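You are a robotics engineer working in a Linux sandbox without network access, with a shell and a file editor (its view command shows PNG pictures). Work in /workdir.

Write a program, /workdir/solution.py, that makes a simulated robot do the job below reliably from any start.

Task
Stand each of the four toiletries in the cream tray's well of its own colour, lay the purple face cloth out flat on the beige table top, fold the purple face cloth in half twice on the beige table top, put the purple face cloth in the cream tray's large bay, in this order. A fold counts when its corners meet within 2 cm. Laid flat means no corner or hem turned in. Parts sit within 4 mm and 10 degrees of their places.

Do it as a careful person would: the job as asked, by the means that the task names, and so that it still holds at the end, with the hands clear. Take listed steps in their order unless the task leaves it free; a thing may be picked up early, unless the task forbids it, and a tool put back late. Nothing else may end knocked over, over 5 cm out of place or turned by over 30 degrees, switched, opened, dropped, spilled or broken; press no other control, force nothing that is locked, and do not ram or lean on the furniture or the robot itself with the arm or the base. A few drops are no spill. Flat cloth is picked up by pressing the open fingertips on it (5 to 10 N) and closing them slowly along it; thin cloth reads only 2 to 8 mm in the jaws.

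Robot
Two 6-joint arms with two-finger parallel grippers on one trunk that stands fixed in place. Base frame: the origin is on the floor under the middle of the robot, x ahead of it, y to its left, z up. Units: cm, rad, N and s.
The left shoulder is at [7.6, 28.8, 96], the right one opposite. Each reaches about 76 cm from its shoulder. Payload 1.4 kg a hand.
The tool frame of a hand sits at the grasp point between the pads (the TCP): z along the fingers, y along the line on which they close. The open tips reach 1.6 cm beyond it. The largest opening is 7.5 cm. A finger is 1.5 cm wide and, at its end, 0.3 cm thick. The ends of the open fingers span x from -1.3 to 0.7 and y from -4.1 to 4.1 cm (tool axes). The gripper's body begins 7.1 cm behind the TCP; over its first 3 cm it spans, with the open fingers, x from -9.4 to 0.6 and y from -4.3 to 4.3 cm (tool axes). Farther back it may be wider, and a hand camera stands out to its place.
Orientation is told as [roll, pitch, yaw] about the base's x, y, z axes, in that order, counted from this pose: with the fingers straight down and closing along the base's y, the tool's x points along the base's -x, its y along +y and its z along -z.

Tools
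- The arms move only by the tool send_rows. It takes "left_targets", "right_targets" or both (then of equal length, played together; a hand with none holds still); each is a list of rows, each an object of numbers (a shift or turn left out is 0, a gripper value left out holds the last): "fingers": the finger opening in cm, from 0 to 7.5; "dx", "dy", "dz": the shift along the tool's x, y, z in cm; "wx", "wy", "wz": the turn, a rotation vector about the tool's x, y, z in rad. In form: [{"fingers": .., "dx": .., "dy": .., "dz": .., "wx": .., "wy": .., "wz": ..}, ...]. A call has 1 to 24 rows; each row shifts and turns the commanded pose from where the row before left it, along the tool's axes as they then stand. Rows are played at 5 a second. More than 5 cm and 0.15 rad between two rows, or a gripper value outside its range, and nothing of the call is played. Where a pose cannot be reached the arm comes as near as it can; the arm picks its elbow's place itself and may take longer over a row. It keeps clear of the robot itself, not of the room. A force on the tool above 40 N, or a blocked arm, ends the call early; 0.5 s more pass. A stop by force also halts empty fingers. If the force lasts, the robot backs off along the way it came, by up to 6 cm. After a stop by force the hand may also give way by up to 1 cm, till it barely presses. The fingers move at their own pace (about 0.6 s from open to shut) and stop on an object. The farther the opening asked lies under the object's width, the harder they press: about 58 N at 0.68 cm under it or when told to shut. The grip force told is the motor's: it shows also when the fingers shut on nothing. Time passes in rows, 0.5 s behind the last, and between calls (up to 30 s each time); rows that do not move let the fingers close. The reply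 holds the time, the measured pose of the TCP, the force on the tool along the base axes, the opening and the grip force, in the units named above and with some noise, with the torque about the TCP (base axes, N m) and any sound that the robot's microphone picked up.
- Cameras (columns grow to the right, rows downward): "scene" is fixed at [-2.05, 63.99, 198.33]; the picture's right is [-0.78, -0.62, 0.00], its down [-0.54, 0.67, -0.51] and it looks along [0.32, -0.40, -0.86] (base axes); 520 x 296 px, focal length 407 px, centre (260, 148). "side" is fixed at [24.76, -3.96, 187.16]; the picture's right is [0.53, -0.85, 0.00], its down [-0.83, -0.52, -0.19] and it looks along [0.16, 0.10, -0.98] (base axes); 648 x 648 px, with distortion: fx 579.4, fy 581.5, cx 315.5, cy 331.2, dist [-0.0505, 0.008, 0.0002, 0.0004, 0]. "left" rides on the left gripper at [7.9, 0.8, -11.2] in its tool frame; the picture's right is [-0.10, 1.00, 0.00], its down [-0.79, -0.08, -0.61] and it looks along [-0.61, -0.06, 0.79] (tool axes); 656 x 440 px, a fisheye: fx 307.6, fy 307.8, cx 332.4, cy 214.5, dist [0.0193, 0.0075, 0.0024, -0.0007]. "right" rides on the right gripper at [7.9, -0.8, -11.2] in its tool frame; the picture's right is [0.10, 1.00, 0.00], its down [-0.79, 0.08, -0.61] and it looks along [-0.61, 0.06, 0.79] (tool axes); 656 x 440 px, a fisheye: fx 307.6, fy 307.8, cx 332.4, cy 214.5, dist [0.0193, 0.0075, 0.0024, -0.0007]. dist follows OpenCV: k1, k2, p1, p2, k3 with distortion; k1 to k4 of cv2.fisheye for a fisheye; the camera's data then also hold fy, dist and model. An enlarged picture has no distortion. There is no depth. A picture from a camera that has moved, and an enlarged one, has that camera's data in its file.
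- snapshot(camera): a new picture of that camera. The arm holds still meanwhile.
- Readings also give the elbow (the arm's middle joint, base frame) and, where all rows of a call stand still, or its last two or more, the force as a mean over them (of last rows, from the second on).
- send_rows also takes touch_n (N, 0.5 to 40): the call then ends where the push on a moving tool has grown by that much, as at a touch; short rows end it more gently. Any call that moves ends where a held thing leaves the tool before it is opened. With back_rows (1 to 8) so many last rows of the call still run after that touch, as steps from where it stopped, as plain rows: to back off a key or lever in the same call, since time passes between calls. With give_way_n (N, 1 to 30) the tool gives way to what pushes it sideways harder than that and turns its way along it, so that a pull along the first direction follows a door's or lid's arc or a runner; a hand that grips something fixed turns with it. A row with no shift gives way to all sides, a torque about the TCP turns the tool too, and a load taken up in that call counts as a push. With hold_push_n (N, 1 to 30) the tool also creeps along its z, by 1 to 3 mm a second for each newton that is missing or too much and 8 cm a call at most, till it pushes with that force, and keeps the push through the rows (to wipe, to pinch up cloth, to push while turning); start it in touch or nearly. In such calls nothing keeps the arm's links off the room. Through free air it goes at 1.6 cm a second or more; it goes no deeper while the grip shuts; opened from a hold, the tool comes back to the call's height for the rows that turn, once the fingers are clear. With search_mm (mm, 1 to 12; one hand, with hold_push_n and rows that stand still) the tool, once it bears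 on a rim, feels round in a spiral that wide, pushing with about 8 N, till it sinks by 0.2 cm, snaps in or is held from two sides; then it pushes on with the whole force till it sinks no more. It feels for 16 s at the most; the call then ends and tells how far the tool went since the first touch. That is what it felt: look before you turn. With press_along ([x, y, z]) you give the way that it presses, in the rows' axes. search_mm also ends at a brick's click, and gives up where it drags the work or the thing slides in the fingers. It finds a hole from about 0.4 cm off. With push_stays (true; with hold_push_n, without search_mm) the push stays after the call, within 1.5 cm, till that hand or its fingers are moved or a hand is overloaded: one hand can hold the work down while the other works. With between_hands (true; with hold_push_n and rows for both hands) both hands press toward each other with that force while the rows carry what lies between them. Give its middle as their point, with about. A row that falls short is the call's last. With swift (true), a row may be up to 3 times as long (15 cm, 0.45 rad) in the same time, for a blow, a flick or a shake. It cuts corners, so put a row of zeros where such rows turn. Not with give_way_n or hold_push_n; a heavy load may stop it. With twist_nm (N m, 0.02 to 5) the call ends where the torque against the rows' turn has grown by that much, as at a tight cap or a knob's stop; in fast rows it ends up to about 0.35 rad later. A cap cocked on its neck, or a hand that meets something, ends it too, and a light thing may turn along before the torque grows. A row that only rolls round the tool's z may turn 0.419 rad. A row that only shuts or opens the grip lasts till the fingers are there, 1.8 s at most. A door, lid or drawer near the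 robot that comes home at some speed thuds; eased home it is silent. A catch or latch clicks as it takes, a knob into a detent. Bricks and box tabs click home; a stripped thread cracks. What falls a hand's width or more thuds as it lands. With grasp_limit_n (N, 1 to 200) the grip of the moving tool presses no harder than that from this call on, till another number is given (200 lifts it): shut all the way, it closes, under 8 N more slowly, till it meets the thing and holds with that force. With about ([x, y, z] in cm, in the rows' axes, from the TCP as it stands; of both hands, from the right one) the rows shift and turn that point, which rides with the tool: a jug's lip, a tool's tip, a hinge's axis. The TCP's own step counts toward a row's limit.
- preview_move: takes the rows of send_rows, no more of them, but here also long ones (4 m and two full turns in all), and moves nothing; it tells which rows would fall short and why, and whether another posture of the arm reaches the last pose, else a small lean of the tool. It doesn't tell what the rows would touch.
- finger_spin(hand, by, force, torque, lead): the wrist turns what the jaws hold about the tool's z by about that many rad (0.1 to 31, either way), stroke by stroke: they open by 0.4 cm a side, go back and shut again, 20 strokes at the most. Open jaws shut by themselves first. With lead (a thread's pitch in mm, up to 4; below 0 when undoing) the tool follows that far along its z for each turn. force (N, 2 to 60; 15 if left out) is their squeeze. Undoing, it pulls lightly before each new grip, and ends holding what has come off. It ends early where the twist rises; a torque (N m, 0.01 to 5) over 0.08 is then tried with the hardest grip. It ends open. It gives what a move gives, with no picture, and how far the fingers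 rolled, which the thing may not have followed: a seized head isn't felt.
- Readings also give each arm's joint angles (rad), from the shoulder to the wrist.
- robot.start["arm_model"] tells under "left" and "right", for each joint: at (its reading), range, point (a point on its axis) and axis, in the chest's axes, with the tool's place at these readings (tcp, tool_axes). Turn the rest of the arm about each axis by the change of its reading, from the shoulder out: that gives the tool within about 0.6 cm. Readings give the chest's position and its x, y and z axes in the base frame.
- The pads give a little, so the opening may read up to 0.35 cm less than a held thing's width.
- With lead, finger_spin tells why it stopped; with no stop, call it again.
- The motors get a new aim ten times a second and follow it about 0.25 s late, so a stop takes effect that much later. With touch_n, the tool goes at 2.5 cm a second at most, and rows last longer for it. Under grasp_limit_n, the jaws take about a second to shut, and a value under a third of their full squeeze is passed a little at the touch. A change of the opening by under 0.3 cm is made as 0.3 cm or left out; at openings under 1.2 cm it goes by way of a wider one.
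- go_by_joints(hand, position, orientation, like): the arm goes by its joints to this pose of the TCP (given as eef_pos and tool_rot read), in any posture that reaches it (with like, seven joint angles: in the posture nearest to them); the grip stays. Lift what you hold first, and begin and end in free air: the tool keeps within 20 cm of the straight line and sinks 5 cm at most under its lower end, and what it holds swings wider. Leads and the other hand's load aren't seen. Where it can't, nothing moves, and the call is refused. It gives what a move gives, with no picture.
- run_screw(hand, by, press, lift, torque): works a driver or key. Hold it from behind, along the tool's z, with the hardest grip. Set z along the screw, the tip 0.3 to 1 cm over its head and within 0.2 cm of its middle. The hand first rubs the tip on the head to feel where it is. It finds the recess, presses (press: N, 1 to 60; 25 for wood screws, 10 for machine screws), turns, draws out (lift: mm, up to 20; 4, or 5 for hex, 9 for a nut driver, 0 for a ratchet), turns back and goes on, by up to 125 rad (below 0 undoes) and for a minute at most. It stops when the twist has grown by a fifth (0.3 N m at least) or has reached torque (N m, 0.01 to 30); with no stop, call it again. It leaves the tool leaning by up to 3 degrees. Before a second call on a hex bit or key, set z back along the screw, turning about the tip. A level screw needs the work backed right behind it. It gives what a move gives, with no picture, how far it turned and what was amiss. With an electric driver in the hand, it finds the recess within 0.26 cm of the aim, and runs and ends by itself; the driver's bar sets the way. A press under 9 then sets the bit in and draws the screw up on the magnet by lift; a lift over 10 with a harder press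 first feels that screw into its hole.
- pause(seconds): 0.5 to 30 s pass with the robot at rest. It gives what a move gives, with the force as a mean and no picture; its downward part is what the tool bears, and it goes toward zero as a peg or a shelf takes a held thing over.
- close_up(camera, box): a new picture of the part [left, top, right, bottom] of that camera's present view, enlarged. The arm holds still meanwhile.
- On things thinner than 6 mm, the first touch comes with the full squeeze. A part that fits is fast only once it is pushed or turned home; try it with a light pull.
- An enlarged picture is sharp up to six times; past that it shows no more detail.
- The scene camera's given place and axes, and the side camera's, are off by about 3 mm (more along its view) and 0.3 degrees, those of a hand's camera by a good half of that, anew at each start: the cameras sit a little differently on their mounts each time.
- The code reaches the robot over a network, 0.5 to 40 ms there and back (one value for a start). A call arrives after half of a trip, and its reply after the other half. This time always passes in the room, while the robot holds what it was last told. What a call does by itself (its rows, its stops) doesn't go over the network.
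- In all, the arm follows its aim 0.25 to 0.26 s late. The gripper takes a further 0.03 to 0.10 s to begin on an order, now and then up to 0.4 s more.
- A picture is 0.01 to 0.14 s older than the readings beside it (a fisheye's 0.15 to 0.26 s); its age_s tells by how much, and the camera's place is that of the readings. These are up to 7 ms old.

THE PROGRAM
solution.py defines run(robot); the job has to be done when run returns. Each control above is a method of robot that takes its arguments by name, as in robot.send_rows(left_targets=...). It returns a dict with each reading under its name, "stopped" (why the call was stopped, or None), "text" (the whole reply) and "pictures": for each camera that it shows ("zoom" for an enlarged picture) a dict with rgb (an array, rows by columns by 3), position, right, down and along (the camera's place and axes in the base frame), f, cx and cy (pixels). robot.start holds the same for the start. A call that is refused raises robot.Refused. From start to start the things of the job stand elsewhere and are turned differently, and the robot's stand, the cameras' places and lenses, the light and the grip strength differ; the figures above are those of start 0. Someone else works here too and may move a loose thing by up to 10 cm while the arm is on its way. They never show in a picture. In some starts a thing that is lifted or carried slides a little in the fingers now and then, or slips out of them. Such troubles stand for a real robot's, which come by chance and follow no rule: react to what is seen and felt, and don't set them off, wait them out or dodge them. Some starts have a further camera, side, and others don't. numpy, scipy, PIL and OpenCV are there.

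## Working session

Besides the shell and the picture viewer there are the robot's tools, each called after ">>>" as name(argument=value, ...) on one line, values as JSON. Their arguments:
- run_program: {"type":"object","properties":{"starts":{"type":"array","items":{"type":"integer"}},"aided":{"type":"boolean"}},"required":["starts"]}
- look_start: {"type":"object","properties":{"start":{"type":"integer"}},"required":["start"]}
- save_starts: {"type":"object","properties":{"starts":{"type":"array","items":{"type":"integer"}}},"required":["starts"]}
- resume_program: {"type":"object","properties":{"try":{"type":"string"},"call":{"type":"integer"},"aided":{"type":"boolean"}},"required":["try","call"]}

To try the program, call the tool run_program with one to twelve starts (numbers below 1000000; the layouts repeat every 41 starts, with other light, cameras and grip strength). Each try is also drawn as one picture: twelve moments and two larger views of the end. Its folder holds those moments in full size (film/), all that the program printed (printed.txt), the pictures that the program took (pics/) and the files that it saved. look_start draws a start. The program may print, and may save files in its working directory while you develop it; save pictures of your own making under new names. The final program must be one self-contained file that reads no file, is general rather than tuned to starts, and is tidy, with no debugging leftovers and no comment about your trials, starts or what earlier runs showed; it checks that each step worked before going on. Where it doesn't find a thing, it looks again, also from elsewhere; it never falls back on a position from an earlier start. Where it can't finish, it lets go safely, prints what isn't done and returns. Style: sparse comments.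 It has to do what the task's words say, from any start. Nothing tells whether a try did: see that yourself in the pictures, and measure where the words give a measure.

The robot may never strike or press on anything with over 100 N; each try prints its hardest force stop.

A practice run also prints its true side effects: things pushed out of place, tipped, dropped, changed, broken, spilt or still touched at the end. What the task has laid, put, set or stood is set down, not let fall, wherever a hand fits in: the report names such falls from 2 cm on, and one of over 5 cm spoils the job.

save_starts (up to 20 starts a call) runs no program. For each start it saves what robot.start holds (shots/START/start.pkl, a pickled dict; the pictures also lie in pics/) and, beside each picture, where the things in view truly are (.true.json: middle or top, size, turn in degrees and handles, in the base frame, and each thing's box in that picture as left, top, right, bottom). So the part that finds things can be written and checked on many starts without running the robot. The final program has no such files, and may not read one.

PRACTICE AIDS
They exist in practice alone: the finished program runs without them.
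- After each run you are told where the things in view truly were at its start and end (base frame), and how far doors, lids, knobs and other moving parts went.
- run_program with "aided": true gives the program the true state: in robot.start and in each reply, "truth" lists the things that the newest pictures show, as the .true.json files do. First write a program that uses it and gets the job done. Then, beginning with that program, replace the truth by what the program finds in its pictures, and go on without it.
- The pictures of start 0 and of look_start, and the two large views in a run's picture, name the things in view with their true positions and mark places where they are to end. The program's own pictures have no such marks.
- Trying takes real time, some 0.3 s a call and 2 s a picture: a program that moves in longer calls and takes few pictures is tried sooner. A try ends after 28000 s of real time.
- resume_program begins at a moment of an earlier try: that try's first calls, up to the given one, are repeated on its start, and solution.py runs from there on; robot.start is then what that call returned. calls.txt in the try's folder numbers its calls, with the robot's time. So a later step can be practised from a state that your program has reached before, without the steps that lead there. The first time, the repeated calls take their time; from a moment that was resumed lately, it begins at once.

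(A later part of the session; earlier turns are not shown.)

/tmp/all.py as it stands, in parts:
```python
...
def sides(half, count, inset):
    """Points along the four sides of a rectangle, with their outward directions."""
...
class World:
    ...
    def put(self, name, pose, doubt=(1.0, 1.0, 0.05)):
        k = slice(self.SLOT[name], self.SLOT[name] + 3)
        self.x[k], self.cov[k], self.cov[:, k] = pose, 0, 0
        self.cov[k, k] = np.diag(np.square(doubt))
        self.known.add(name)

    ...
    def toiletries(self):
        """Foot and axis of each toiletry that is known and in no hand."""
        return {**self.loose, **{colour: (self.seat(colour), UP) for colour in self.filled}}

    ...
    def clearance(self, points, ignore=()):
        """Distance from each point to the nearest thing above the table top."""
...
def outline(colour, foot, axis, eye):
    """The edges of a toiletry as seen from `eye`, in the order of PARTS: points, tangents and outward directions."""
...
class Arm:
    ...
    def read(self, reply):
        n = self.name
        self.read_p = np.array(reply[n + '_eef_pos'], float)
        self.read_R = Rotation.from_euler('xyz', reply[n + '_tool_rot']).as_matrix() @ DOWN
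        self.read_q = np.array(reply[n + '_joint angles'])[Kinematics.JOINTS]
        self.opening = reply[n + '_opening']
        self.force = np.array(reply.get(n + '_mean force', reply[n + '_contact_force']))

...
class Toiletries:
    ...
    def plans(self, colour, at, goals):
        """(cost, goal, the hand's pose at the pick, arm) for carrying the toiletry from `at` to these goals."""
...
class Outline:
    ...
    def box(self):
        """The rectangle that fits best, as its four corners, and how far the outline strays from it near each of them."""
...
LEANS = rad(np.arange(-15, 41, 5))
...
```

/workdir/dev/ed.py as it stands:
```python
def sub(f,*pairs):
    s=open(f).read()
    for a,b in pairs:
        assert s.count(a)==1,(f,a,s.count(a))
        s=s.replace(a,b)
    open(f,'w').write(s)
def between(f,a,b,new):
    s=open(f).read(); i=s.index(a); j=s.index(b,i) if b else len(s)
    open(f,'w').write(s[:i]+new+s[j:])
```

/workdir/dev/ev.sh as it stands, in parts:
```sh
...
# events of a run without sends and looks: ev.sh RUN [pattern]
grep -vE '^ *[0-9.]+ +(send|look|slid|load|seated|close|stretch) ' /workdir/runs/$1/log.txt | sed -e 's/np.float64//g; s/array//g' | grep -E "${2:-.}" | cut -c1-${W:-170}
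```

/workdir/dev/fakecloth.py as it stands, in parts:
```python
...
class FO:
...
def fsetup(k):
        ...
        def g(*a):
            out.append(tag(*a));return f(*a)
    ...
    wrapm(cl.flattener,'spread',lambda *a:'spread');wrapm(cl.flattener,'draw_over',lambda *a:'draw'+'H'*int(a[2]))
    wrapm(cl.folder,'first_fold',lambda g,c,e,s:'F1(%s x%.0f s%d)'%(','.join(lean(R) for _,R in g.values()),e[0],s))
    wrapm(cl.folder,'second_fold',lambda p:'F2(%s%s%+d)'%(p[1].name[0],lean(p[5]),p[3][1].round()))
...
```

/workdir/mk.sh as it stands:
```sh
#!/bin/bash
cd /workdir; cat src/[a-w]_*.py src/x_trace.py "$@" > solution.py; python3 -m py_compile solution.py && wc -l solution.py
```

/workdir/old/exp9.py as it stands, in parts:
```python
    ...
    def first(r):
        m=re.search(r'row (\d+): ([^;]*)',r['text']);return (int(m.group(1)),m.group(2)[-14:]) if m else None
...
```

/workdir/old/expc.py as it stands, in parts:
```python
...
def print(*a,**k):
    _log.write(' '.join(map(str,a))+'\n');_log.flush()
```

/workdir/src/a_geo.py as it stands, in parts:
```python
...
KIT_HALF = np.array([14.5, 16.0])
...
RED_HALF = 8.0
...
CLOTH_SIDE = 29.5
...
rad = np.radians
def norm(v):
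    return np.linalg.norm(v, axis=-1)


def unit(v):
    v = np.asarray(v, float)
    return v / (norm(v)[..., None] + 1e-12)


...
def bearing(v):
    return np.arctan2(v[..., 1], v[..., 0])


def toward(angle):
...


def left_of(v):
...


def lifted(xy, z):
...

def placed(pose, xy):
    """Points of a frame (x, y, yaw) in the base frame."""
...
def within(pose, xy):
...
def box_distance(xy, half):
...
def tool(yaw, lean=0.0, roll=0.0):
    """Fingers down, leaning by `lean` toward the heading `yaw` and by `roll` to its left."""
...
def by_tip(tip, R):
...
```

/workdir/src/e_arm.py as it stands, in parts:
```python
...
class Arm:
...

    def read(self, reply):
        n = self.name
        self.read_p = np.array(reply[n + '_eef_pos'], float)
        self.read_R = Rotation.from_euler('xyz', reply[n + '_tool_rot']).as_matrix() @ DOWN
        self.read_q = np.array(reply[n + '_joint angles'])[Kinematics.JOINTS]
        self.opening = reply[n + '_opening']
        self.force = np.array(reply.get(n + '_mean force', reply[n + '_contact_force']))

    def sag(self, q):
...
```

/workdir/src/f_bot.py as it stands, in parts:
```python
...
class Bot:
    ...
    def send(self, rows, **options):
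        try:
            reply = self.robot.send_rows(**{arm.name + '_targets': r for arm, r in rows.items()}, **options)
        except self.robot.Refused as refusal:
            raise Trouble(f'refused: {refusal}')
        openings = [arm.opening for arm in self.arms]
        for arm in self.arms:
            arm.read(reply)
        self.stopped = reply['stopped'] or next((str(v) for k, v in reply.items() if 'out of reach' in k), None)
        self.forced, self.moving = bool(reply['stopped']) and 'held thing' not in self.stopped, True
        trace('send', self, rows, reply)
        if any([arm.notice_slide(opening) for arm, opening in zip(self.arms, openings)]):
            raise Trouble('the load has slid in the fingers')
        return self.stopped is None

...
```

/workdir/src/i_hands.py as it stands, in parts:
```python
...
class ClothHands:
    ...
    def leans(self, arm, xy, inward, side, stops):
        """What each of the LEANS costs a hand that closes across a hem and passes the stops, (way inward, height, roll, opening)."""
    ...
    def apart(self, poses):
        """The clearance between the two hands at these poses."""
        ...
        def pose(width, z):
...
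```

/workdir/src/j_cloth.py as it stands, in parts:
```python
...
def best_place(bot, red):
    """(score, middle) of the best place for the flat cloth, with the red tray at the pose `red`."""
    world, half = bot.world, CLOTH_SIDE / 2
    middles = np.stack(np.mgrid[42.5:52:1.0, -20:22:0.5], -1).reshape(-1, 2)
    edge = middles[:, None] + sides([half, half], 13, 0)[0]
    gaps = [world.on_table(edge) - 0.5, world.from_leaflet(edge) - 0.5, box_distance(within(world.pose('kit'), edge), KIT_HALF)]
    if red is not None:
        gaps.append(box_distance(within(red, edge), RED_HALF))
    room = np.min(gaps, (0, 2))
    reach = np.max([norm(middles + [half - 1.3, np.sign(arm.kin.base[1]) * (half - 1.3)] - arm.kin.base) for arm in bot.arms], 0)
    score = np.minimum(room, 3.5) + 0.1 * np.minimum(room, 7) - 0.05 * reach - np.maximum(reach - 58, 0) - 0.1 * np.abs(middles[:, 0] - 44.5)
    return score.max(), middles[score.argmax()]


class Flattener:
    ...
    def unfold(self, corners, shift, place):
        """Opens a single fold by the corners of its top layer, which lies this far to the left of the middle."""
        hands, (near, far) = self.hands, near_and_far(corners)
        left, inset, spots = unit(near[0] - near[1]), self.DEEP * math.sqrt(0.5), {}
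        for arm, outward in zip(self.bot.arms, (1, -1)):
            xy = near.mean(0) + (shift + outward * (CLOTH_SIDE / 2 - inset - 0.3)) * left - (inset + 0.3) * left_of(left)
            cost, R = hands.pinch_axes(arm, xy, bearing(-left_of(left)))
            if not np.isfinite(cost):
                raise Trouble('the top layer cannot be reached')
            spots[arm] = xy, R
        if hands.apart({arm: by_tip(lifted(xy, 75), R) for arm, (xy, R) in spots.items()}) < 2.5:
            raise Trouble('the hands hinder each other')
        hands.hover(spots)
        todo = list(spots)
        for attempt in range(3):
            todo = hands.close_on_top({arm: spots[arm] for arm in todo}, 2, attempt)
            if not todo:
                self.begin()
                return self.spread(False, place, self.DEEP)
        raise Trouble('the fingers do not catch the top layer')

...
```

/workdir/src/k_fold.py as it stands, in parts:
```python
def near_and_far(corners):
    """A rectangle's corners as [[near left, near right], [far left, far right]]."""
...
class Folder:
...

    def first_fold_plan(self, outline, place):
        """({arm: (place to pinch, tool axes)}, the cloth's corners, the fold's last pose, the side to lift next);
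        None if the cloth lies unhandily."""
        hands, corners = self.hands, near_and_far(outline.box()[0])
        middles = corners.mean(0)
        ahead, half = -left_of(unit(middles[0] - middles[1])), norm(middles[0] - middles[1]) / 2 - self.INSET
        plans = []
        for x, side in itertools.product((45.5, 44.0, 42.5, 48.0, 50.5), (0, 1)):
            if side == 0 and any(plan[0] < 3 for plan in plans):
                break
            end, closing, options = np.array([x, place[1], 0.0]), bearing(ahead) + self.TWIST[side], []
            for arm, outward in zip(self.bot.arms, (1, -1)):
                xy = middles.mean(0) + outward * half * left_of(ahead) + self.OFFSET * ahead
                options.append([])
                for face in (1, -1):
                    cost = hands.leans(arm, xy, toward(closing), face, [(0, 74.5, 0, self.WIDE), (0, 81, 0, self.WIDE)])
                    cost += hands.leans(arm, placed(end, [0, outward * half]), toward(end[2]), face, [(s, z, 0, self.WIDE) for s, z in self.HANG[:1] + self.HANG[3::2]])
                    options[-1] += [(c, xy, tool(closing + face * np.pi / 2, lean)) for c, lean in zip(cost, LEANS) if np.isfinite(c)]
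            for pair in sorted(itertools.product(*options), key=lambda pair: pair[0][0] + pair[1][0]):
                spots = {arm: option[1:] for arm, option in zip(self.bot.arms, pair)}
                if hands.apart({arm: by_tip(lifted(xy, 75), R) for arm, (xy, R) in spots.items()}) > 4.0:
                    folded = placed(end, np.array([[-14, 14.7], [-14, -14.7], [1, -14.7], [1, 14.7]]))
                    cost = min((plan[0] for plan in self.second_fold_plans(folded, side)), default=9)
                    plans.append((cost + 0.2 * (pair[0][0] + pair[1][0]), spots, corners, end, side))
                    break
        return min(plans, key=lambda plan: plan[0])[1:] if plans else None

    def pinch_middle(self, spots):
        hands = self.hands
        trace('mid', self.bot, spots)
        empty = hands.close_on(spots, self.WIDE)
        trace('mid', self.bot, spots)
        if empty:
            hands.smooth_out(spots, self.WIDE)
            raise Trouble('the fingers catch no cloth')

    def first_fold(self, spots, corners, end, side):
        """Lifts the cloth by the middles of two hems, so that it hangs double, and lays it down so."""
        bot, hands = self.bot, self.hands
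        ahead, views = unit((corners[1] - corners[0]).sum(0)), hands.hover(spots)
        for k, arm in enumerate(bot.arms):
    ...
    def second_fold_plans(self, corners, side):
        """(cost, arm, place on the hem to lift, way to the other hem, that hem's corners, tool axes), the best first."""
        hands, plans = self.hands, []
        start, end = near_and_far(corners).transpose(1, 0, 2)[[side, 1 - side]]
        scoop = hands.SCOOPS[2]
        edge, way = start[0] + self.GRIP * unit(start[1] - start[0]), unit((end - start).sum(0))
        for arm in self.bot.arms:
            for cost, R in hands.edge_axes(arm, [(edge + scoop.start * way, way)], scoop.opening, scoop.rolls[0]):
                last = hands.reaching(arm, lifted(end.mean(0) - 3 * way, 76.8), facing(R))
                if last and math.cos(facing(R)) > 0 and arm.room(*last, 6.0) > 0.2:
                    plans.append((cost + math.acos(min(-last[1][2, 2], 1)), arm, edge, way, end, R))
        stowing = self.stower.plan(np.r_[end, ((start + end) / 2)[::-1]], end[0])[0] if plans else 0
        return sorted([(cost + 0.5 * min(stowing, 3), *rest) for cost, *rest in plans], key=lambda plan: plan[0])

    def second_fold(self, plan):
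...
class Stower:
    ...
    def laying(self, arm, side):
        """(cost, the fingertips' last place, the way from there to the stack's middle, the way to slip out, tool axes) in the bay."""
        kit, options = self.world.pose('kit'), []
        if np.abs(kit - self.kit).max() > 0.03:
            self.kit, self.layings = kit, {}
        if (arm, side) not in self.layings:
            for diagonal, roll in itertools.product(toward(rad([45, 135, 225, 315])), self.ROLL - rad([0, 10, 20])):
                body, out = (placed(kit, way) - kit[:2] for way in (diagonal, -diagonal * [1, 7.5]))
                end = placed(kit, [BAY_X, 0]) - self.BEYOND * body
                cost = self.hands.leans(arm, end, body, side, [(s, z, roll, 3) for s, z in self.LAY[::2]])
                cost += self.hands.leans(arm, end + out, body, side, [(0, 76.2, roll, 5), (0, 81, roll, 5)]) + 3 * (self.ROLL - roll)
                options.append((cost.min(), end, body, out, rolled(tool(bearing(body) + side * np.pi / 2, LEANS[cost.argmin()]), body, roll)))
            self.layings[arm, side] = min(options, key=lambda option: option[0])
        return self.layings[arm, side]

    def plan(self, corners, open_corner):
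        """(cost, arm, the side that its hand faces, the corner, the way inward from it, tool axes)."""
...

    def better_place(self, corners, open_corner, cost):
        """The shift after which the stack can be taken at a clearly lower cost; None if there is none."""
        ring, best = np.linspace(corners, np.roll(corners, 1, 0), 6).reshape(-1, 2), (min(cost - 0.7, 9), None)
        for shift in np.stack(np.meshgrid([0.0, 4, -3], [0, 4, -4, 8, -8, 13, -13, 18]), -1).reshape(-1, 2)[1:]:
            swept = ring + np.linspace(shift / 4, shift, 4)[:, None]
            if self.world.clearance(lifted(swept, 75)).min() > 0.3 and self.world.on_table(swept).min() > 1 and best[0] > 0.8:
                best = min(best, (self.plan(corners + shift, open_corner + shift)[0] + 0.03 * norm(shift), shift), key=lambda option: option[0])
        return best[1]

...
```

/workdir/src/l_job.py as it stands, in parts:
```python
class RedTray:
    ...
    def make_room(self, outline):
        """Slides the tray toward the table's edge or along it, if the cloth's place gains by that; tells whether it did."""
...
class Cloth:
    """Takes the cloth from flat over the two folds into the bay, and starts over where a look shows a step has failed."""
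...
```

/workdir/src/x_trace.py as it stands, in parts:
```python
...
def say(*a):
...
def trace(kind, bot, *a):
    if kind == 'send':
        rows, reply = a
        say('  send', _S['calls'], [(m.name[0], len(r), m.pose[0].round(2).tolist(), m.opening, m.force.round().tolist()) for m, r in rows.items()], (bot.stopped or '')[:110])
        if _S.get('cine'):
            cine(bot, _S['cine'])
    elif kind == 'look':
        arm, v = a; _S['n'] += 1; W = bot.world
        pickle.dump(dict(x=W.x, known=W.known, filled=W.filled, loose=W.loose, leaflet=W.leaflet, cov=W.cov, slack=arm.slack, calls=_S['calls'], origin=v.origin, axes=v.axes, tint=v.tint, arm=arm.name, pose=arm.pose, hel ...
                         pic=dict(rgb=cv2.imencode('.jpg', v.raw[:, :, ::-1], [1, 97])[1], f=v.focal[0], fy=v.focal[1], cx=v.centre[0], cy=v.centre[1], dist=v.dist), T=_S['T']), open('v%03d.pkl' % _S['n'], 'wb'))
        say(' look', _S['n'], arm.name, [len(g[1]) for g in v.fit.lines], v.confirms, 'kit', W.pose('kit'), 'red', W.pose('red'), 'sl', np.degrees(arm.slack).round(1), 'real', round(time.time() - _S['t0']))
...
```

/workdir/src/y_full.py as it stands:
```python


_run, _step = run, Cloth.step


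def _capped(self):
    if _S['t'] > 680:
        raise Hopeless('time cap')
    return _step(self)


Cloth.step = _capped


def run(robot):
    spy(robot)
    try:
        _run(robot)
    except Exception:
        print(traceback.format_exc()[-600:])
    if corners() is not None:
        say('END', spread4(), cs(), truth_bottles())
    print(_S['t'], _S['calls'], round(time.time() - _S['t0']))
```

```bash
cd /workdir; cat > /tmp/e3.py <<'E'
exec(open('dev/ed.py').read())
between('src/k_fold.py',"        plans = []\n        for x, side in","    def pinch_middle",'''        plans = []
        for cost, end, side in self.fold_places(place):
            if any(plan[0] < cost + 0.6 for plan in plans):
                break
            closing, options = bearing(ahead) + self.TWIST[side], []
            for arm, outward in zip(self.bot.arms, (1, -1)):
                xy = middles.mean(0) + outward * half * left_of(ahead) + self.OFFSET * ahead
                options.append([])
                for face in (1, -1):
                    costs = hands.leans(arm, xy, toward(closing), face, [(0, 74.5, 0, self.WIDE), (0, 81, 0, self.WIDE)])
                    costs += hands.leans(arm, placed(end, [0, outward * half]), toward(end[2]), face, [(s, z, 0, self.WIDE) for s, z in self.HANG[:1] + self.HANG[3::2]])
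                    options[-1] += [(c, xy, tool(closing + face * np.pi / 2, lean)) for c, lean in zip(costs, LEANS) if np.isfinite(c)]
            for pair in sorted(itertools.product(*options), key=lambda pair: pair[0][0] + pair[1][0]):
                spots = {arm: option[1:] for arm, option in zip(self.bot.arms, pair)}
                if hands.apart({arm: by_tip(lifted(xy, 75), R) for arm, (xy, R) in spots.items()}) > 4.0:
                    plans.append((cost + 0.2 * (pair[0][0] + pair[1][0]), spots, corners, end, side))
                    break
        return min(plans, key=lambda plan: plan[0])[1:] if plans else None

    def fold_places(self, place):
        """(cost, the first fold's last pose, the side to lift next), by how well the second fold will go there; the best first."""
        places, world = [], self.bot.world
        for dy, x, side in itertools.product((0, 2, -2, 4, -4, 6.5, -6.5), (45.5, 44.0, 42.5, 48.0, 50.5), (1, 0)):
            if side == 1 and any(cost < 2.6 for cost, *_ in places) and x == 45.5:
                break
            end = np.array([x, place[1] + dy, 0.0])
            room = world.clearance(lifted(placed(end, sides([10, CLOTH_SIDE / 2], 12, 0)[0] - [9.5, 0]), 74.5)).min()
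            if room > 0.3 or dy == 0:
                folded = placed(end, np.array([[-14.5, 15.5], [-14.5, -15.5], [1, -15.5], [1, 15.5]]))
                cost = min((plan[0] for plan in self.second_fold_plans(folded, side)), default=9)
                places.append((cost + 0.04 * abs(dy) + 0.02 * abs(x - 45.5) + 0.5 * max(0.3 - room, 0), end, side))
        return sorted(places, key=lambda option: option[0])

''')
E
python3 /tmp/e3.py; cd dev; cat > t6.py <<'E'
src=open('/workdir/dev/fakecloth.py').read().split("if __name__=='__main__':")[0]
exec(src)
for k in map(int,sys.argv[1:]):
    rb,bot,l=fsetup(k);W=bot.world;C=np.array(l['cloth'])[:,:2];cl=Cloth(bot,C.mean(0))
    cl.tray.make_room(FO([C[3],C[2],C[1],C[0]+[0,6]]));p=best_place(bot,W.pose('red'))[1]
    cl.tray.make_room(FO(np.array([[-1,-1],[1,-1],[1,1],[-1,1]])*14.75+p));p=best_place(bot,W.pose('red'))[1]
    t0=time.time();P=cl.folder.fold_places(p)
    print(k,p,len(P),'%.1fs'%(time.time()-t0),[(round(c,1),e[:2].tolist(),s) for c,e,s in P[:4]])
E
export OMP_NUM_THREADS=1; (python3 t6.py 0 2 7 30 40 5 19 8 1 > /tmp/fa.txt 2>&1 & python3 t6.py 6 9 10 12 17 24 29 4 > /tmp/fb.txt 2>&1; wait); cat /tmp/fa.txt /tmp/fb.txt | sed 's/np.float64//g'
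```

```text
0 [43.5 -7.5] 10 0.6s [((2.5), [42.5, -7.5], 0), ((2.6), [44.0, -7.5], 0), ((3.0), [45.5, -7.5], 0), (9.0, [45.5, -7.5], 1)]
2 [44.5 -2.5] 10 0.7s [((1.7), [50.5, -2.5], 1), ((2.5), [50.5, -2.5], 0), ((2.6), [48.0, -2.5], 0), ((3.6), [45.5, -2.5], 0)]
7 [46.5  2.5] 10 0.7s [((1.8), [50.5, 2.5], 1), ((2.3), [48.0, 2.5], 0), ((2.3), [50.5, 2.5], 0), ((2.5), [45.5, 2.5], 0)]
30 [43.5 -3. ] 10 0.8s [((1.1), [50.5, -3.0], 1), ((1.2), [48.0, -3.0], 1), ((2.2), [42.5, -3.0], 0), ((2.3), [44.0, -3.0], 0)]
40 [42.5 -8.5] 10 0.7s [((2.2), [42.5, -8.5], 0), ((2.3), [44.0, -8.5], 0), ((2.3), [45.5, -8.5], 0), ((2.5), [48.0, -8.5], 0)]
5 [43.5 -4. ] 10 0.6s [((2.2), [50.5, -4.0], 1), ((2.7), [48.0, -4.0], 1), (9.0, [45.5, -4.0], 1), (9.0, [45.5, -4.0], 0)]
19 [42.5  5.5] 10 0.9s [((1.8), [45.5, 5.5], 1), ((1.8), [44.0, 5.5], 1), ((1.9), [45.5, 5.5], 0), ((1.9), [44.0, 5.5], 0)]
8 [44.5  1. ] 10 1.0s [((1.5), [44.0, 1.0], 1), ((1.5), [42.5, 1.0], 1), ((1.5), [45.5, 1.0], 1), ((1.6), [48.0, 1.0], 1)]
1 [43.5 11. ] 10 1.1s [((0.9), [45.5, 11.0], 0), ((0.9), [44.0, 11.0], 0), ((1.0), [42.5, 11.0], 0), ((1.0), [48.0, 11.0], 0)]
6 [44.5  0. ] 10 1.1s [((1.2), [44.0, 0.0], 1), ((1.2), [42.5, 0.0], 1), ((1.2), [45.5, 0.0], 1), ((1.2), [48.0, 0.0], 1)]
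9 [42.5 13. ] 10 1.3s [((1.0), [45.5, 13.0], 0), ((1.0), [44.0, 13.0], 0), ((1.0), [48.0, 13.0], 0), ((1.0), [42.5, 13.0], 0)]
10 [42.5 -0.5] 10 0.9s [((1.3), [42.5, -0.5], 1), ((1.4), [44.0, -0.5], 1), ((1.4), [48.0, -0.5], 1), ((1.4), [50.5, -0.5], 1)]
12 [42.5 12.5] 10 1.0s [((0.8), [45.5, 12.5], 0), ((0.8), [44.0, 12.5], 0), ((0.8), [48.0, 12.5], 0), ((0.9), [42.5, 12.5], 0)]
17 [42.5  8.5] 10 1.2s [((1.0), [44.0, 8.5], 0), ((1.0), [45.5, 8.5], 0), ((1.0), [42.5, 8.5], 0), ((1.1), [48.0, 8.5], 0)]
24 [42.5 12.5] 10 1.1s [((0.9), [44.0, 12.5], 0), ((0.9), [42.5, 12.5], 0), ((0.9), [45.5, 12.5], 0), ((1.1), [48.0, 12.5], 0)]
29 [42.5 13.5] 10 0.9s [((1.1), [45.5, 13.5], 0), ((1.1), [48.0, 13.5], 0), ((1.1), [44.0, 13.5], 0), ((1.1), [42.5, 13.5], 0)]
4 [44.5  0. ] 10 0.9s [((1.6), [50.5, 0.0], 1), ((1.7), [48.0, 0.0], 1), ((1.8), [44.0, 0.0], 1), ((1.8), [45.5, 0.0], 1)]
```

```bash
cd /workdir; cat > /tmp/e4.py <<'E'
exec(open('dev/ed.py').read())
sub('src/k_fold.py',("""        stowing = self.stower.plan(np.r_[end, ((start + end) / 2)[::-1]], end[0])[0] if plans else 0
        return sorted([(cost + 0.5 * min(stowing, 3), *rest) for cost, *rest in plans], key=lambda plan: plan[0])
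""","""        stowing = self.stower.outlook(np.r_[end, ((start + end) / 2)[::-1]], end[0]) if plans else 0
        return sorted([(cost + 0.5 * stowing, *rest) for cost, *rest in plans], key=lambda plan: plan[0])
"""),
("""    def better_place(""",'''    def outlook(self, corners, open_corner):
        """What it will cost to stow a stack that lies so, if need be after sliding it aside."""
        best = self.plan(corners, open_corner)[0]
        for shift in np.array([[0, -6], [0, 9], [0, 18]]) if best > 2.5 else ():
            best = min(best, 1.5 + self.plan(corners + shift, open_corner + shift)[0])
        return min(best, 9)

    def better_place('''),
("""            if side == 1 and any(cost < 2.6 for cost, *_ in places) and x == 45.5:
                break
""","""            if (x, side) == (45.5, 1) and any(cost < 1.9 for cost, *_ in places):
                break
"""))
E
python3 /tmp/e4.py; cd dev; export OMP_NUM_THREADS=1; (python3 fakecloth.py 0 2 7 30 40 5 19 8 1 3 9 > /tmp/fa.txt 2>&1 & python3 fakecloth.py 6 10 12 17 24 29 4 21 27 28 14 > /tmp/fb.txt 2>&1; wait); cat /tmp/fa.txt /tmp/fb.txt | sed 's/spread //g' | cut -c1-220
```

```text
0 [43.5 -7.5] -3.4 slide[ 0. -7.] 0.2 draw F1(9,4 x42 s0) F2(r24-1) drawH draw slide[0. 7.] 222 9s
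2 [44.5 -2.5] -6.6 slide[  0. -12.] -0.0 draw F1(9,0 x50 s1) F2(r0+1) stow(l0-1 in-45 body61 R29 c1.6 l0.7) DONE slide[ 0. 12.] 191 8s
7 [46.5  2.5] -6.2 slide[  0. -12.] -0.0 F1(0,10 x50 s1) F2(r0+1) stow(l0-1 in-45 body56 R29 c1.1 l0.7) DONE slide[ 0. 12.] 204 8s
30 [43.5 -3. ] -4.9 slide[  0. -10.] -0.1 F1(9,0 x50 s1) F2(r0+1) stow(l0+1 in-45 body-64 R29 c0.8 l0.6) DONE slide[ 0. 10.] 201 8s
40 [42.5 -8.5] -5.5 slide[ 0. -8.] -1.3 draw F1(0,0 x42 s0) F2(r9-1) SLIDE[ 0. 18.] stow(l0-1 in45 body33 R29 c0.8 l1.0) DONE slide[0. 8.] 203 8s
5 [43.5 -4. ] -5.0 slide[ 0. -7.] -1.7 draw F1(9,0 x50 s1) F2(r0+1) SLIDE[ 0. -4.] stow(l0-1 in-45 body54 R29 c0.9 l0.7) DONE slide[0. 7.] 203 9s
19 [42.5  5.5] 0.5 slide[  0. -10.] 1.2 F1(0,0 x46 s1) F2(r0+1) stow(l0-1 in-44 body56 R11 c2.0 l2.7) DONE slide[ 0. 10.] 202 10s
8 [44.5  1. ] -1.0 slide[  0. -10.] 1.4 draw F1(0,0 x44 s1) F2(r0+1) stow(l0+1 in-44 body-35 R11 c1.6 l2.2) DONE slide[ 0. 10.] 187 10s
1 [43.5 11. ] -5.3 slide[  0. -13.] 1.1 draw F1(0,9 x46 s0) F2(l0-1) stow(l0-1 in45 body32 R20 c1.2 l1.8) DONE slide[ 0. 13.] 192 10s
3 [43.5  8.5] -2.0 slide[ 0. -8.] 0.9 F1(0,0 x44 s0) F2(l0-1) stow(l0-1 in44 body45 R19 c1.2 l1.7) DONE slide[0. 8.] 205 8s
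9 [42.5 13. ] -6.6 slide[  0. -12.] 0.6 draw F1(0,15 x46 s0) F2(l0-1) stow(l0-1 in45 body49 R35 c1.4 l1.8) DONE slide[ 0. 12.] 203 8s
6 [44.5  0. ] 1.3 1.3 draw F1(0,0 x44 s1) F2(r0+1) stow(l4+1 in-44 body-34 R29 c1.1 l0.9) DONE 163 8s
10 [42.5 -0.5] 1.0 1.0 F1(0,0 x42 s1) F2(r0+1) stow(l4+1 in-44 body-35 R29 c1.2 l0.9) DONE 178 7s
12 [42.5 12.5] 0.9 0.9 draw F1(0,9 x46 s0) F2(l0-1) stow(l0-1 in45 body144 R20 c1.0 l1.4) DONE 171 8s
17 [42.5  8.5] -2.4 slide[ 0. -8.] 0.0 draw F1(0,0 x44 s0) F2(l0-1) stow(l0-1 in44 body35 R20 c1.2 l1.7) DONE slide[0. 8.] 190 8s
24 [42.5 12.5] -0.7 -0.7 draw F1(0,9 x44 s0) F2(l0-1) stow(l0-1 in44 body134 R38 c1.2 l1.6) DONE 174 7s
29 [42.5 13.5] 0.5 0.5 draw F1(0,15 x46 s0) F2(l0-1) stow(l0-1 in45 body144 R11 c1.6 l2.3) DONE 176 9s
4 [44.5  0. ] -1.9 slide[ 0. -8.] 1.3 draw F1(0,0 x50 s1) F2(r0+1) stow(l0-1 in-45 body55 R19 c1.4 l1.6) DONE slide[0. 8.] 185 8s
21 [42.5 13. ] -5.0 slide[ 0. -8.] 0.6 draw F1(0,15 x46 s0) F2(l0-1) stow(l0-1 in45 body66 R35 c1.3 l1.7) DONE slide[0. 8.] 199 8s
27 [42.5 12.5] -0.9 slide[ 0. -8.] -0.1 draw F1(0,9 x46 s0) F2(l0-1) stow(l0-1 in45 body40 R30 c0.9 l1.0) DONE slide[0. 8.] 193 10s
28 [44.5 -8. ] 1.1 1.1 draw F1(0,0 x44 s1) F2(r0+1) stow(l0+1 in-45 body-35 R29 c1.0 l1.0) DONE 160 7s
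14 [ 42.5 -10. ] -4.4 slide[  0. -13.] 0.8 draw F1(4,0 x46 s1) F2(r0+1) stow(l0+1 in-45 body-54 R29 c1.0 l0.9) DONE slide[ 0. 13.] 183 7s
```

```bash
cd /workdir; sed -i 's/0.02 \* abs(x - 45.5)/0.07 * abs(x - 45.5)/' src/k_fold.py; cd dev; cat > t7.py <<'E'
src=open('/workdir/dev/fakecloth.py').read().split("if __name__=='__main__':")[0]
exec(src)
for k in map(int,sys.argv[1:]):
    rb,bot,l=fsetup(k);W=bot.world;C=np.array(l['cloth'])[:,:2];cl=Cloth(bot,C.mean(0))
    cl.tray.make_room(FO([C[3],C[2],C[1],C[0]+[0,6]]));p=best_place(bot,W.pose('red'))[1]
    cl.tray.make_room(FO(np.array([[-1,-1],[1,-1],[1,1],[-1,1]])*14.75+p));p=best_place(bot,W.pose('red'))[1]
    print(p,W.pose('red'),W.pose('kit'))
    for dy in (0,1,2,3,4):
      for x in (42.5,45.5,48,50.5,53):
        end=np.array([x,p[1]+dy,0]);room = W.clearance(lifted(placed(end, sides([10, CLOTH_SIDE / 2], 12, 0)[0] - [9.5, 0]), 74.5)).min()
        folded = placed(end, np.array([[-14.5, 15.5], [-14.5, -15.5], [1, -15.5], [1, 15.5]]))
        print(dy,x,round(room,1),[[round(float(q[0]),1) for q in cl.folder.second_fold_plans(folded,s)] for s in (0,1)])
    P=cl.folder.fold_places(p);print([(round(c,1),e[:2].tolist(),s) for c,e,s in P[:6]])
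E
python3 t7.py 0 40| sed 's/np.float64//g'
```

```text
[43.5 -7.5] [ 36.98 -33.2   -1.57] [49.3  29.2  -2.88]
0 42.5 2.8 [[5.4, 5.8], []]
0 45.5 2.9 [[6.0, 6.4], []]
0 48 2.8 [[], []]
0 50.5 2.8 [[], []]
0 53 2.8 [[5.9], []]
1 42.5 1.8 [[5.5, 5.8], [1.0]]
1 45.5 1.9 [[6.3, 6.7], [1.1]]
1 48 1.8 [[], [1.4]]
1 50.5 1.9 [[], [1.9]]
1 53 1.9 [[], [2.0]]
2 42.5 0.8 [[5.5, 5.8], [0.8]]
2 45.5 1.0 [[], []]
2 48 0.8 [[], []]
2 50.5 0.9 [[], [1.8]]
2 53 0.9 [[], [2.1]]
3 42.5 0.0 [[5.5, 5.8], [0.9]]
3 45.5 0.0 [[], []]
3 48 -0.0 [[], []]
3 50.5 -0.1 [[], []]
3 53 0.1 [[], [2.7]]
4 42.5 -0.0 [[5.5, 5.7], [0.9]]
4 45.5 0.0 [[], []]
4 48 -0.0 [[], []]
4 50.5 -0.1 [[], []]
4 53 0.1 [[], []]
[((1.1), [44.0, -5.5], 1), ((1.1), [42.5, -5.5], 1), ((2.3), [50.5, -5.5], 1), ((5.7), [44.0, -7.5], 0), ((5.7), [42.5, -7.5], 0), ((5.8), [44.0, -5.5], 0)]
[42.5 -8.5] [ 36.4  -33.2   -1.57] [49.5  24.3   1.36]
0 42.5 2.0 [[1.8, 2.0], []]
0 45.5 2.0 [[2.0, 2.1], []]
0 48 2.0 [[2.1, 2.3], []]
0 50.5 2.0 [[2.9, 3.3], []]
0 53 2.0 [[3.2, 3.6], [1.6]]
1 42.5 3.0 [[1.9, 2.1], []]
1 45.5 2.9 [[2.1, 2.4], []]
1 48 2.4 [[2.4, 2.9], []]
1 50.5 1.9 [[], []]
1 53 1.3 [[], [1.6]]
2 42.5 2.6 [[2.3, 2.6], [1.4]]
2 45.5 1.9 [[3.1, 3.5], [1.1]]
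2 48 1.4 [[], [1.1]]
2 50.5 0.9 [[], [1.2]]
2 53 0.4 [[], [1.3]]
3 42.5 1.6 [[], [1.3]]
3 45.5 0.9 [[], [0.9]]
3 48 0.4 [[], [1.1]]
3 50.5 -0.1 [[], [1.3]]
3 53 -0.1 [[], []]
4 42.5 0.6 [[], [1.3]]
4 45.5 -0.0 [[], [1.1]]
4 48 -0.1 [[], []]
4 50.5 0.0 [[], []]
4 53 -0.1 [[], []]
[((1.2), [45.5, -6.5], 1), ((1.2), [44.0, -6.5], 1), ((1.4), [48.0, -6.5], 1), ((1.7), [50.5, -6.5], 1), ((1.7), [42.5, -6.5], 1), ((2.0), [45.5, -8.5], 0)]
```

```bash
cd /workdir; cat > /tmp/e5.py <<'E'
exec(open('dev/ed.py').read())
between('src/k_fold.py',"    def first_fold_plan(","    def pinch_middle",'''    def first_fold_plan(self, outline, place):
        """({arm: (place to pinch, tool axes)}, the cloth's corners, the fold's last pose, the side to lift next);
        None if the cloth lies unhandily."""
        corners, best = near_and_far(outline.box()[0]), (np.inf,)
        for dy in (0, 1, -1, 2, -2, 3.5, -3.5, 6, -6):
            for cost, end, side in self.fold_places(place[1], dy) if best[0] > 2.2 else ():
                if cost + 0.3 < best[0]:
                    awkward, spots = self.first_grips(corners, end, side)
                    best = min(best, (cost + 0.2 * awkward, spots, corners, end, side), key=lambda plan: plan[0])
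        return best[1:] or None

    def fold_places(self, y, dy):
        """(cost, the first fold's last pose, the side to lift next), by how well the second fold will go there; the best first."""
        places = []
        for x, side in itertools.product((45.5, 44.0, 42.5, 48.0, 50.5), (1, 0)):
            end = np.array([x, y + dy, 0.0])
            room = self.bot.world.clearance(lifted(placed(end, sides([10, CLOTH_SIDE / 2], 12, 0)[0] - [9.5, 0]), 74.5)).min()
            if room > 0.3 or dy == 0:
                folded = placed(end, np.array([[-14.5, 15.5], [-14.5, -15.5], [1, -15.5], [1, 15.5]]))
                cost = min((plan[0] for plan in self.second_fold_plans(folded, side)), default=9)
                places.append((cost + 0.04 * abs(dy) + 0.07 * abs(x - 45.5) + 0.5 * max(0.3 - room, 0), end, side))
        return sorted(places, key=lambda option: option[0])

    def first_grips(self, corners, end, side):
        """(cost, {arm: (place to pinch, tool axes)}) of the grips that take the cloth to the pose `end`."""
        hands, middles, options = self.hands, corners.mean(0), []
        ahead, half = -left_of(unit(middles[0] - middles[1])), norm(middles[0] - middles[1]) / 2 - self.INSET
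        closing, laying = bearing(ahead) + self.TWIST[side], [(s, z, 0, self.WIDE) for s, z in self.HANG[:1] + self.HANG[3::2]]
        for arm, outward in zip(self.bot.arms, (1, -1)):
            xy = middles.mean(0) + outward * half * left_of(ahead) + self.OFFSET * ahead
            options.append([])
            for face in (1, -1):
                costs = hands.leans(arm, xy, toward(closing), face, [(0, 74.5, 0, self.WIDE), (0, 81, 0, self.WIDE)])
                costs += hands.leans(arm, placed(end, [0, outward * half]), toward(end[2]), face, laying)
                options[-1] += [(c, xy, tool(closing + face * np.pi / 2, lean)) for c, lean in zip(costs, LEANS) if np.isfinite(c)]
        for pair in sorted(itertools.product(*options), key=lambda pair: pair[0][0] + pair[1][0]):
            spots = {arm: option[1:] for arm, option in zip(self.bot.arms, pair)}
            if hands.apart({arm: by_tip(lifted(xy, 75), R) for arm, (xy, R) in spots.items()}) > 4.0:
                return pair[0][0] + pair[1][0], spots
        return np.inf, None

''')
sub('dev/fakecloth.py',("'F1(%s x%.0f s%d)'%(','.join(lean(R) for _,R in g.values()),e[0],s)","'F1(%s x%.0f y%.1f s%d)'%(','.join(lean(R) for _,R in g.values()),e[0],e[1],s)"))
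E
python3 /tmp/e5.py; cd dev; export OMP_NUM_THREADS=1; (python3 fakecloth.py 0 2 7 30 40 5 19  > /tmp/fa.txt 2>&1 & python3 fakecloth.py 8 1 6 12 17 24 4 > /tmp/fb.txt 2>&1; wait); cat /tmp/fa.txt /tmp/fb.txt | sed 's/spread //g' | cut -c1-220
```

```text
0 [43.5 -7.5] -3.4 slide[ 0. -7.] 0.2 draw F1(9,4 x42 y-7.5 s0) F2(r24-1) drawH draw slide[0. 7.] 222 11s
2 [44.5 -2.5] -6.6 slide[  0. -12.] -0.0 draw F1(0,0 x46 y-1.5 s1) F2(r0+1) stow(l0-1 in-44 body61 R29 c1.1 l0.7) DONE slide[ 0. 12.] 191 10s
7 [46.5  2.5] -6.2 slide[  0. -12.] -0.0 F1(0,0 x46 y1.5 s0) F2(l0-1) SLIDE[0. 8.] stow(l0-1 in45 body56 R29 c0.7 l0.7) DONE slide[ 0. 12.] 217 13s
30 [43.5 -3. ] -4.9 slide[  0. -10.] -0.1 F1(0,0 x48 y-3.0 s1) F2(r0+1) stow(l0+1 in-45 body-64 R29 c0.8 l0.6) DONE slide[ 0. 10.] 201 9s
40 [42.5 -8.5] -5.5 slide[ 0. -8.] -1.3 draw F1(0,0 x46 y-6.5 s1) F2(r0+1) stow(l0-1 in-44 body33 R29 c1.0 l1.0) DONE slide[0. 8.] 184 16s
5 [43.5 -4. ] -5.0 slide[ 0. -7.] -1.7 draw F1(4,0 x48 y-5.0 s1) F2(r0+1) stow(l0-1 in-45 body54 R29 c1.3 l0.7) DONE slide[0. 7.] 188 9s
19 [42.5  5.5] 0.5 slide[  0. -10.] 1.2 F1(0,0 x46 y5.5 s1) F2(r0+1) stow(l0-1 in-44 body56 R11 c2.0 l2.7) DONE slide[ 0. 10.] 202 9s
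8 [44.5  1. ] -1.0 slide[  0. -10.] 1.4 draw F1(0,0 x46 y1.0 s1) F2(r0+1) stow(l0+1 in-44 body-35 R11 c1.6 l2.2) DONE slide[ 0. 10.] 187 12s
1 [43.5 11. ] -5.3 slide[  0. -13.] 1.1 draw F1(0,9 x46 y11.0 s0) F2(l0-1) stow(l0-1 in45 body32 R20 c1.2 l1.8) DONE slide[ 0. 13.] 192 10s
6 [44.5  0. ] 1.3 1.3 draw F1(0,0 x46 y0.0 s1) F2(r0+1) stow(l4+1 in-44 body-34 R29 c1.1 l0.9) DONE 163 10s
12 [42.5 12.5] 0.9 0.9 draw F1(0,9 x46 y12.5 s0) F2(l0-1) stow(l0-1 in45 body144 R20 c1.0 l1.4) DONE 171 10s
17 [42.5  8.5] -2.4 slide[ 0. -8.] 0.0 draw F1(0,4 x46 y8.5 s0) F2(l0-1) stow(l4-1 in44 body35 R20 c1.3 l1.7) DONE slide[0. 8.] 192 11s
24 [42.5 12.5] -0.7 -0.7 draw F1(0,9 x46 y12.5 s0) F2(l0-1) stow(l0-1 in45 body134 R38 c1.3 l1.6) DONE 173 9s
4 [44.5  0. ] -1.9 slide[ 0. -8.] 1.3 draw F1(0,0 x48 y0.0 s1) F2(r0+1) stow(l0-1 in-45 body55 R19 c1.6 l1.6) DONE slide[0. 8.] 186 8s
```

```bash
cd /workdir/dev; cat > t8.py <<'E'
src=open('/workdir/dev/fakecloth.py').read().split("if __name__=='__main__':")[0]
exec(src)
rb,bot,l=fsetup(0);W=bot.world;C=np.array(l['cloth'])[:,:2];cl=Cloth(bot,C.mean(0))
cl.tray.make_room(FO([C[3],C[2],C[1],C[0]+[0,6]]));p=best_place(bot,W.pose('red'))[1]
h=cl.hands;F=cl.folder
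for tw in (-12.5,12.5):
  for face in (1,-1):
    print(tw,face,h.leans(bot.left,p+[-0.6,12.45],toward(rad(tw)),face,[(0,74.5,0,5.4),(0,81,0,5.4)]).round(1))
for x,dy in ((45.5,1),(44,1),(42.5,1),(48,1),(44,0)):
  for face in (1,-1):
    print(x,dy,face,h.leans(bot.left,np.array([x,p[1]+dy+12.45]),toward(0.),face,[(s, z, 0, 5.4) for s, z in F.HANG[:1] + F.HANG[3::2]]).round(1), h.leans(bot.right,np.array([x,p[1]+dy-12.45]),toward(0.),face,[(s, z, 0, 5.4) for s, z in F.HANG[:1] + F.HANG[3::2]]).min())
print(W.toiletries())
E
python3 t8.py
```

```text
-12.5 1 [inf inf inf inf inf 1.2 0.8 inf inf inf inf inf]
-12.5 -1 [1.2 1.1 inf inf inf inf inf inf inf inf inf inf]
12.5 1 [inf inf inf inf inf inf inf inf inf inf inf inf]
12.5 -1 [inf inf inf inf inf inf inf inf inf inf inf inf]
45.5 1 1 [inf inf inf inf inf inf inf inf inf inf inf inf] 0.4724909875236176
45.5 1 -1 [inf inf inf 0.9 inf inf inf inf inf inf inf inf] 0.5543034660704068
44 1 1 [inf inf inf inf inf inf inf inf inf inf inf inf] 0.4709599831775922
44 1 -1 [inf inf 0.8 1.2 inf inf inf inf inf inf inf inf] 0.5558344704164323
42.5 1 1 [inf inf inf inf inf inf inf inf inf inf inf inf] 0.4693133599485497
42.5 1 -1 [inf 0.9 0.8 1.1 inf inf inf inf inf inf inf inf] 0.5574810936454748
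48 1 1 [inf inf inf inf inf inf inf inf inf inf inf inf] 0.4748162454792776
48 1 -1 [inf inf inf inf 0.6 0.9 1.2 1.2 inf inf inf inf] 0.5519782081147471
44 0 1 [inf inf inf inf inf inf inf inf inf inf inf inf] 0.47462389877444666
44 0 -1 [inf inf 0.8 1.1 inf inf inf inf inf inf inf inf] 0.5521705548195778
{'orange': (array([40.64, 22.89, 74.4 ]), array([0., 0., 1.])), 'blue': (array([42.63, 15.46, 74.4 ]), array([0., 0., 1.])), 'green': (array([36.65, 37.77, 74.4 ]), array([0., 0., 1.])), 'pink': (array([38.64, 30.33, 74.4 ]), array([0., 0., 1.]))}
```

```bash
cd /workdir/dev; cat > t9.py <<'E'
src=open('/workdir/dev/fakecloth.py').read().split("if __name__=='__main__':")[0]
exec(src)
for k in map(int,sys.argv[1:]):
    rb,bot,l=fsetup(k);W=bot.world;C=np.array(l['cloth'])[:,:2];cl=Cloth(bot,C.mean(0))
    cl.tray.slide=lambda g:W.put('red',g)
    cl.tray.make_room(FO([C[3],C[2],C[1],C[0]+[0,6]]));p=best_place(bot,W.pose('red'))[1]
    cl.tray.make_room(FO(np.array([[-1,-1],[1,-1],[1,1],[-1,1]])*14.75+p));s,p=best_place(bot,W.pose('red'))
    ok=[]
    for d in ([0,0],[0,1],[1,0],[-1,0],[0,-1]):
        o=FO(np.array([[-1,-1],[1,-1],[1,1],[-1,1]])*14.75+p+d);c=near_and_far(o.box()[0])
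        ok.append(''.join(str(side) for side in (0,1) if any(np.isfinite(cl.folder.first_grips(c,np.array([x,p[1],0]),side)[0]) for x in (45.5,42.5,48))))
    e=p+sides([14.75,14.75],13,0)[0]
    print(k,p,'%.1f'%s,'clear %.1f'%W.clearance(lifted(p+[0,12.45],84)),'kit %.1f red %.1f'%(box_distance(within(W.pose('kit'),e),KIT_HALF).min(),box_distance(within(W.pose('red'),e),RED_HALF).min()),ok)
E
export OMP_NUM_THREADS=1; (python3 t9.py $(seq 0 20) > /tmp/fa.txt 2>&1 &  python3 t9.py $(seq 21 40) > /tmp/fb.txt 2>&1; wait); cat /tmp/fa.txt /tmp/fb.txt | grep -v "'01', '01', '01', '01', '01'"
```

```text
0 [43.5 -7.5] 0.2 clear 7.9 kit 2.9 red 3.0 ['0', '0', '0', '01', '0']
```

```bash
cd /workdir; cat > /tmp/e6.py <<'E'
exec(open('dev/ed.py').read())
sub('src/j_cloth.py',("""    return score.max(), middles[score.argmax()]""","""    score -= 1.4 * np.maximum(9.3 - world.clearance(lifted(middles + [0, half - 2.3], 84)), 0)
    return score.max(), middles[score.argmax()]"""))
E
python3 /tmp/e6.py; cd dev; cat /tmp/fa.txt /tmp/fb.txt > /tmp/before.txt; export OMP_NUM_THREADS=1; (python3 t9.py $(seq 0 20) > /tmp/fa.txt 2>&1 &  python3 t9.py $(seq 21 40) > /tmp/fb.txt 2>&1; wait); cat /tmp/fa.txt /tmp/fb.txt | diff - /tmp/before.txt; python3 fakecloth.py 0 | cut -c1-200; cd ..; ./mk.sh src/y_full.py; python3 dev/undef.py solution.py; sed -n 122,124p src/x_trace.py
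```

```text
1c1
< 0 [44.5 -8.5] -1.1 clear 9.1 kit 3.7 red 2.0 ['0', '0', '0', '0', '0']
---
> 0 [43.5 -7.5] 0.2 clear 7.9 kit 2.9 red 3.0 ['0', '0', '0', '01', '0']
6c6
< 5 [46.5 -4.5] -3.0 clear 8.6 kit 1.4 red 0.9 ['01', '01', '01', '01', '01']
---
> 5 [43.5 -4. ] -1.7 clear 8.0 kit 1.0 red 1.4 ['01', '01', '01', '01', '01']
31c31
< 30 [42.5 -3. ] -0.9 clear 8.8 kit 2.8 red 2.4 ['01', '01', '01', '01', '01']
---
> 30 [43.5 -3. ] -0.1 clear 8.6 kit 2.9 red 2.4 ['01', '01', '01', '01', '01']
0 [44.5 -8.5] -7.5 slide[ 0. -7.] -1.1 draw spread spread F1(4,0 x42 y-9.5 s0) F2(r9-1) drawH draw slide[0. 7.] 222 11s
2877 solution.py
undefined set()
unused ['_', '__init__', 'revive', 'variant', 'zoom_dump']
unknown attrs set()
  local unused trace {'reply'}
  local unused put_aside {'axis'}
  local unused unfold {'far'}
    else:
        say(kind, _S['calls'], *a)
```

```bash
cd /workdir; cat > /tmp/e7.py <<'E'
exec(open('dev/ed.py').read())
sub('src/j_cloth.py',("""    score -= 1.4 * np.maximum(9.3 - world.clearance(lifted(middles + [0, half - 2.3], 84)), 0)\n""",""))
sub('src/k_fold.py',("""            for diagonal, roll in itertools.product(toward(rad([45, 135, 225, 315])), self.ROLL - rad([0, 10, 20])):
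""","""            for skew, quarter, roll in itertools.product((0, 8, -8), range(4), self.ROLL - rad([0, 10, 20])):
                if skew and min(option[0] for option in options) < 2.8:
                    break
                diagonal = toward(rad(45 + 90 * quarter + skew))
"""),
("+ 3 * (self.ROLL - roll)\n","+ 3 * (self.ROLL - roll) + abs(skew) / 6\n"))
E
python3 /tmp/e7.py; cd dev; export OMP_NUM_THREADS=1; python3 t5.py 0 19 40; (python3 fakecloth.py 0 19 > /tmp/fa.txt 2>&1 & python3 fakecloth.py 40 29 > /tmp/fb.txt 2>&1; wait); cat /tmp/fa.txt /tmp/fb.txt | sed 's/spread //g' | cut -c1-220
```

```text
0 [49.3  29.2  -2.88] [ 36.98 -26.4   -1.45] [64.5 23.   0. ] [81. 25.  0.] [53.45 30.31]
1 0.8418716800559645 -30.00000000000014
-1 5.113622577159185 51.99999999999989
19 [35.1  59.   -1.36] [ 30.1  -13.3   -1.68] [54.5 33.   0. ] [72.  41.   0.1] [34.21 63.21]
1 inf -32.99999999999972
-1 2.745746624082439 56.99999999999994
40 [49.5  24.3   1.36] [ 36.4  -25.5   -1.52] [64.5 23.   0. ] [82.   25.    0.05] [48.61 20.09]
1 2.5977546193749013 -57.00000000000017
-1 0.9669674429684723 33.00000000000011
0 [43.5 -7.5] -3.4 slide[ 0. -7.] 0.2 draw F1(9,4 x42 y-7.5 s0) F2(r24-1) SLIDE[ 0. 13.] stow(l4-1 in45 body51 R26 c3.0 l5.1) DONE slide[0. 7.] 202 13s
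19 [42.5  5.5] 0.5 slide[  0. -10.] 1.2 F1(0,0 x46 y5.5 s1) F2(r0+1) stow(l0-1 in-44 body56 R11 c2.0 l2.7) DONE slide[ 0. 10.] 202 10s
40 [42.5 -8.5] -5.5 slide[ 0. -8.] -1.3 draw F1(0,0 x46 y-6.5 s1) F2(r0+1) stow(l0-1 in-44 body33 R29 c1.0 l1.0) DONE slide[0. 8.] 184 11s
29 [42.5 13.5] 0.5 0.5 draw F1(0,15 x46 y13.5 s0) F2(l0-1) stow(l0-1 in45 body144 R11 c1.6 l2.3) DONE 176 9s
```

```bash
cd /workdir; cat > /tmp/e8.py <<'E'
exec(open('dev/ed.py').read())
sub('src/e_arm.py',("""    def read(self, reply):
        n = self.name
""","""    def locate(self, reply):
        n = self.name
"""),
("""        self.opening = reply[n + '_opening']
        self.force = np.array(reply.get(n + '_mean force', reply[n + '_contact_force']))
""","""
    def read(self, reply):
        self.locate(reply)
        self.opening = reply[self.name + '_opening']
        trace('force', self, reply)
"""))
sub('src/f_bot.py',("""            arm.read(reply)
            self.moving =""","""            arm.locate(reply)
            self.moving ="""))
sub('src/x_trace.py',("""    if kind == 'send':
""","""    if kind == 'force':
        bot.force = np.array(a[0].get(bot.name + '_mean force', a[0][bot.name + '_contact_force']))
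    elif kind == 'still':
        say('  still', '%.2f %.4f' % a)
    elif kind == 'send':
"""))
sub('src/y_full.py',("> 680","> 560"))
sub('src/j_cloth.py',("hands, (near, far) = self.hands, near_and_far(corners)","hands, near = self.hands, near_and_far(corners)[0]"))
E
python3 /tmp/e8.py; grep -n "axis" src/g_toiletries.py | sed -n 1,40p | grep -n -i "put_aside" ; sed -n '/def put_aside/,/^    def /p' src/g_toiletries.py; grep -n "force\b" src/[a-w]_*.py; ./mk.sh src/y_full.py; python3 dev/undef.py solution.py; cd dev; python3 fakecloth.py 6 | cut -c1-200
```

```text
    def put_aside(self, arm):
        """Sets the load down on a bare place, upright if the hold allows it; failing that, where it is."""
        colour, _, axis = arm.load()
        r, h, _ = TOILETRIES[colour]
        spots = self.bare_places(colour)
        goals = [(lifted(xy, TABLE_Z), UP) for xy in spots]
        goals += [(lifted(xy - a * h / 2, TABLE_Z + r), lifted(a, 0)) for xy in spots for a in circle(12)]
        goal = next((goal for goal in goals if self.stance(arm, goal) is not None), None)
        self.failures[colour, 'aside'] += 1
        if goal is not None and self.failures[colour, 'aside'] % 3:
            return self.set_down(arm, goal)
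        hull = cylinder(*arm.load(), 0)
        drop = hull[:, 2].min() - self.world.ground(hull.mean(0))
        self.bot.move(arm, arm.pose[0] - (drop + 0.3) * UP, step=1.0, rest=1, touch_n=12)
        self.lose(colour, arm.pose[0])
        self.let_go(arm)

    def free_hands(self):
src/e_arm.py:35:        trace('force', self, reply)
2886 solution.py
undefined set()
unused ['_', '__init__', 'revive', 'variant', 'zoom_dump']
unknown attrs set()
  local unused trace {'reply'}
  local unused put_aside {'axis'}
6 [44.5  0. ] 1.3 1.3 draw spread spread F1(0,0 x46 y0.0 s1) F2(r0+1) stow(l4+1 in-44 body-34 R29 c1.1 l0.9) DONE 163 7s
```

```bash
cd /workdir; sed -i 's/        colour, _, axis = arm.load()/        colour = arm.held[0]/' src/g_toiletries.py; grep -n "colour = arm.held\[0\]" src/g_toiletries.py; ./mk.sh src/y_full.py; python3 dev/undef.py solution.py; cp -r src old/src_ctx19b
```

```text
290:        colour = arm.held[0]
2886 solution.py
undefined set()
unused ['_', '__init__', 'revive', 'variant', 'zoom_dump']
unknown attrs set()
  local unused trace {'reply'}
```

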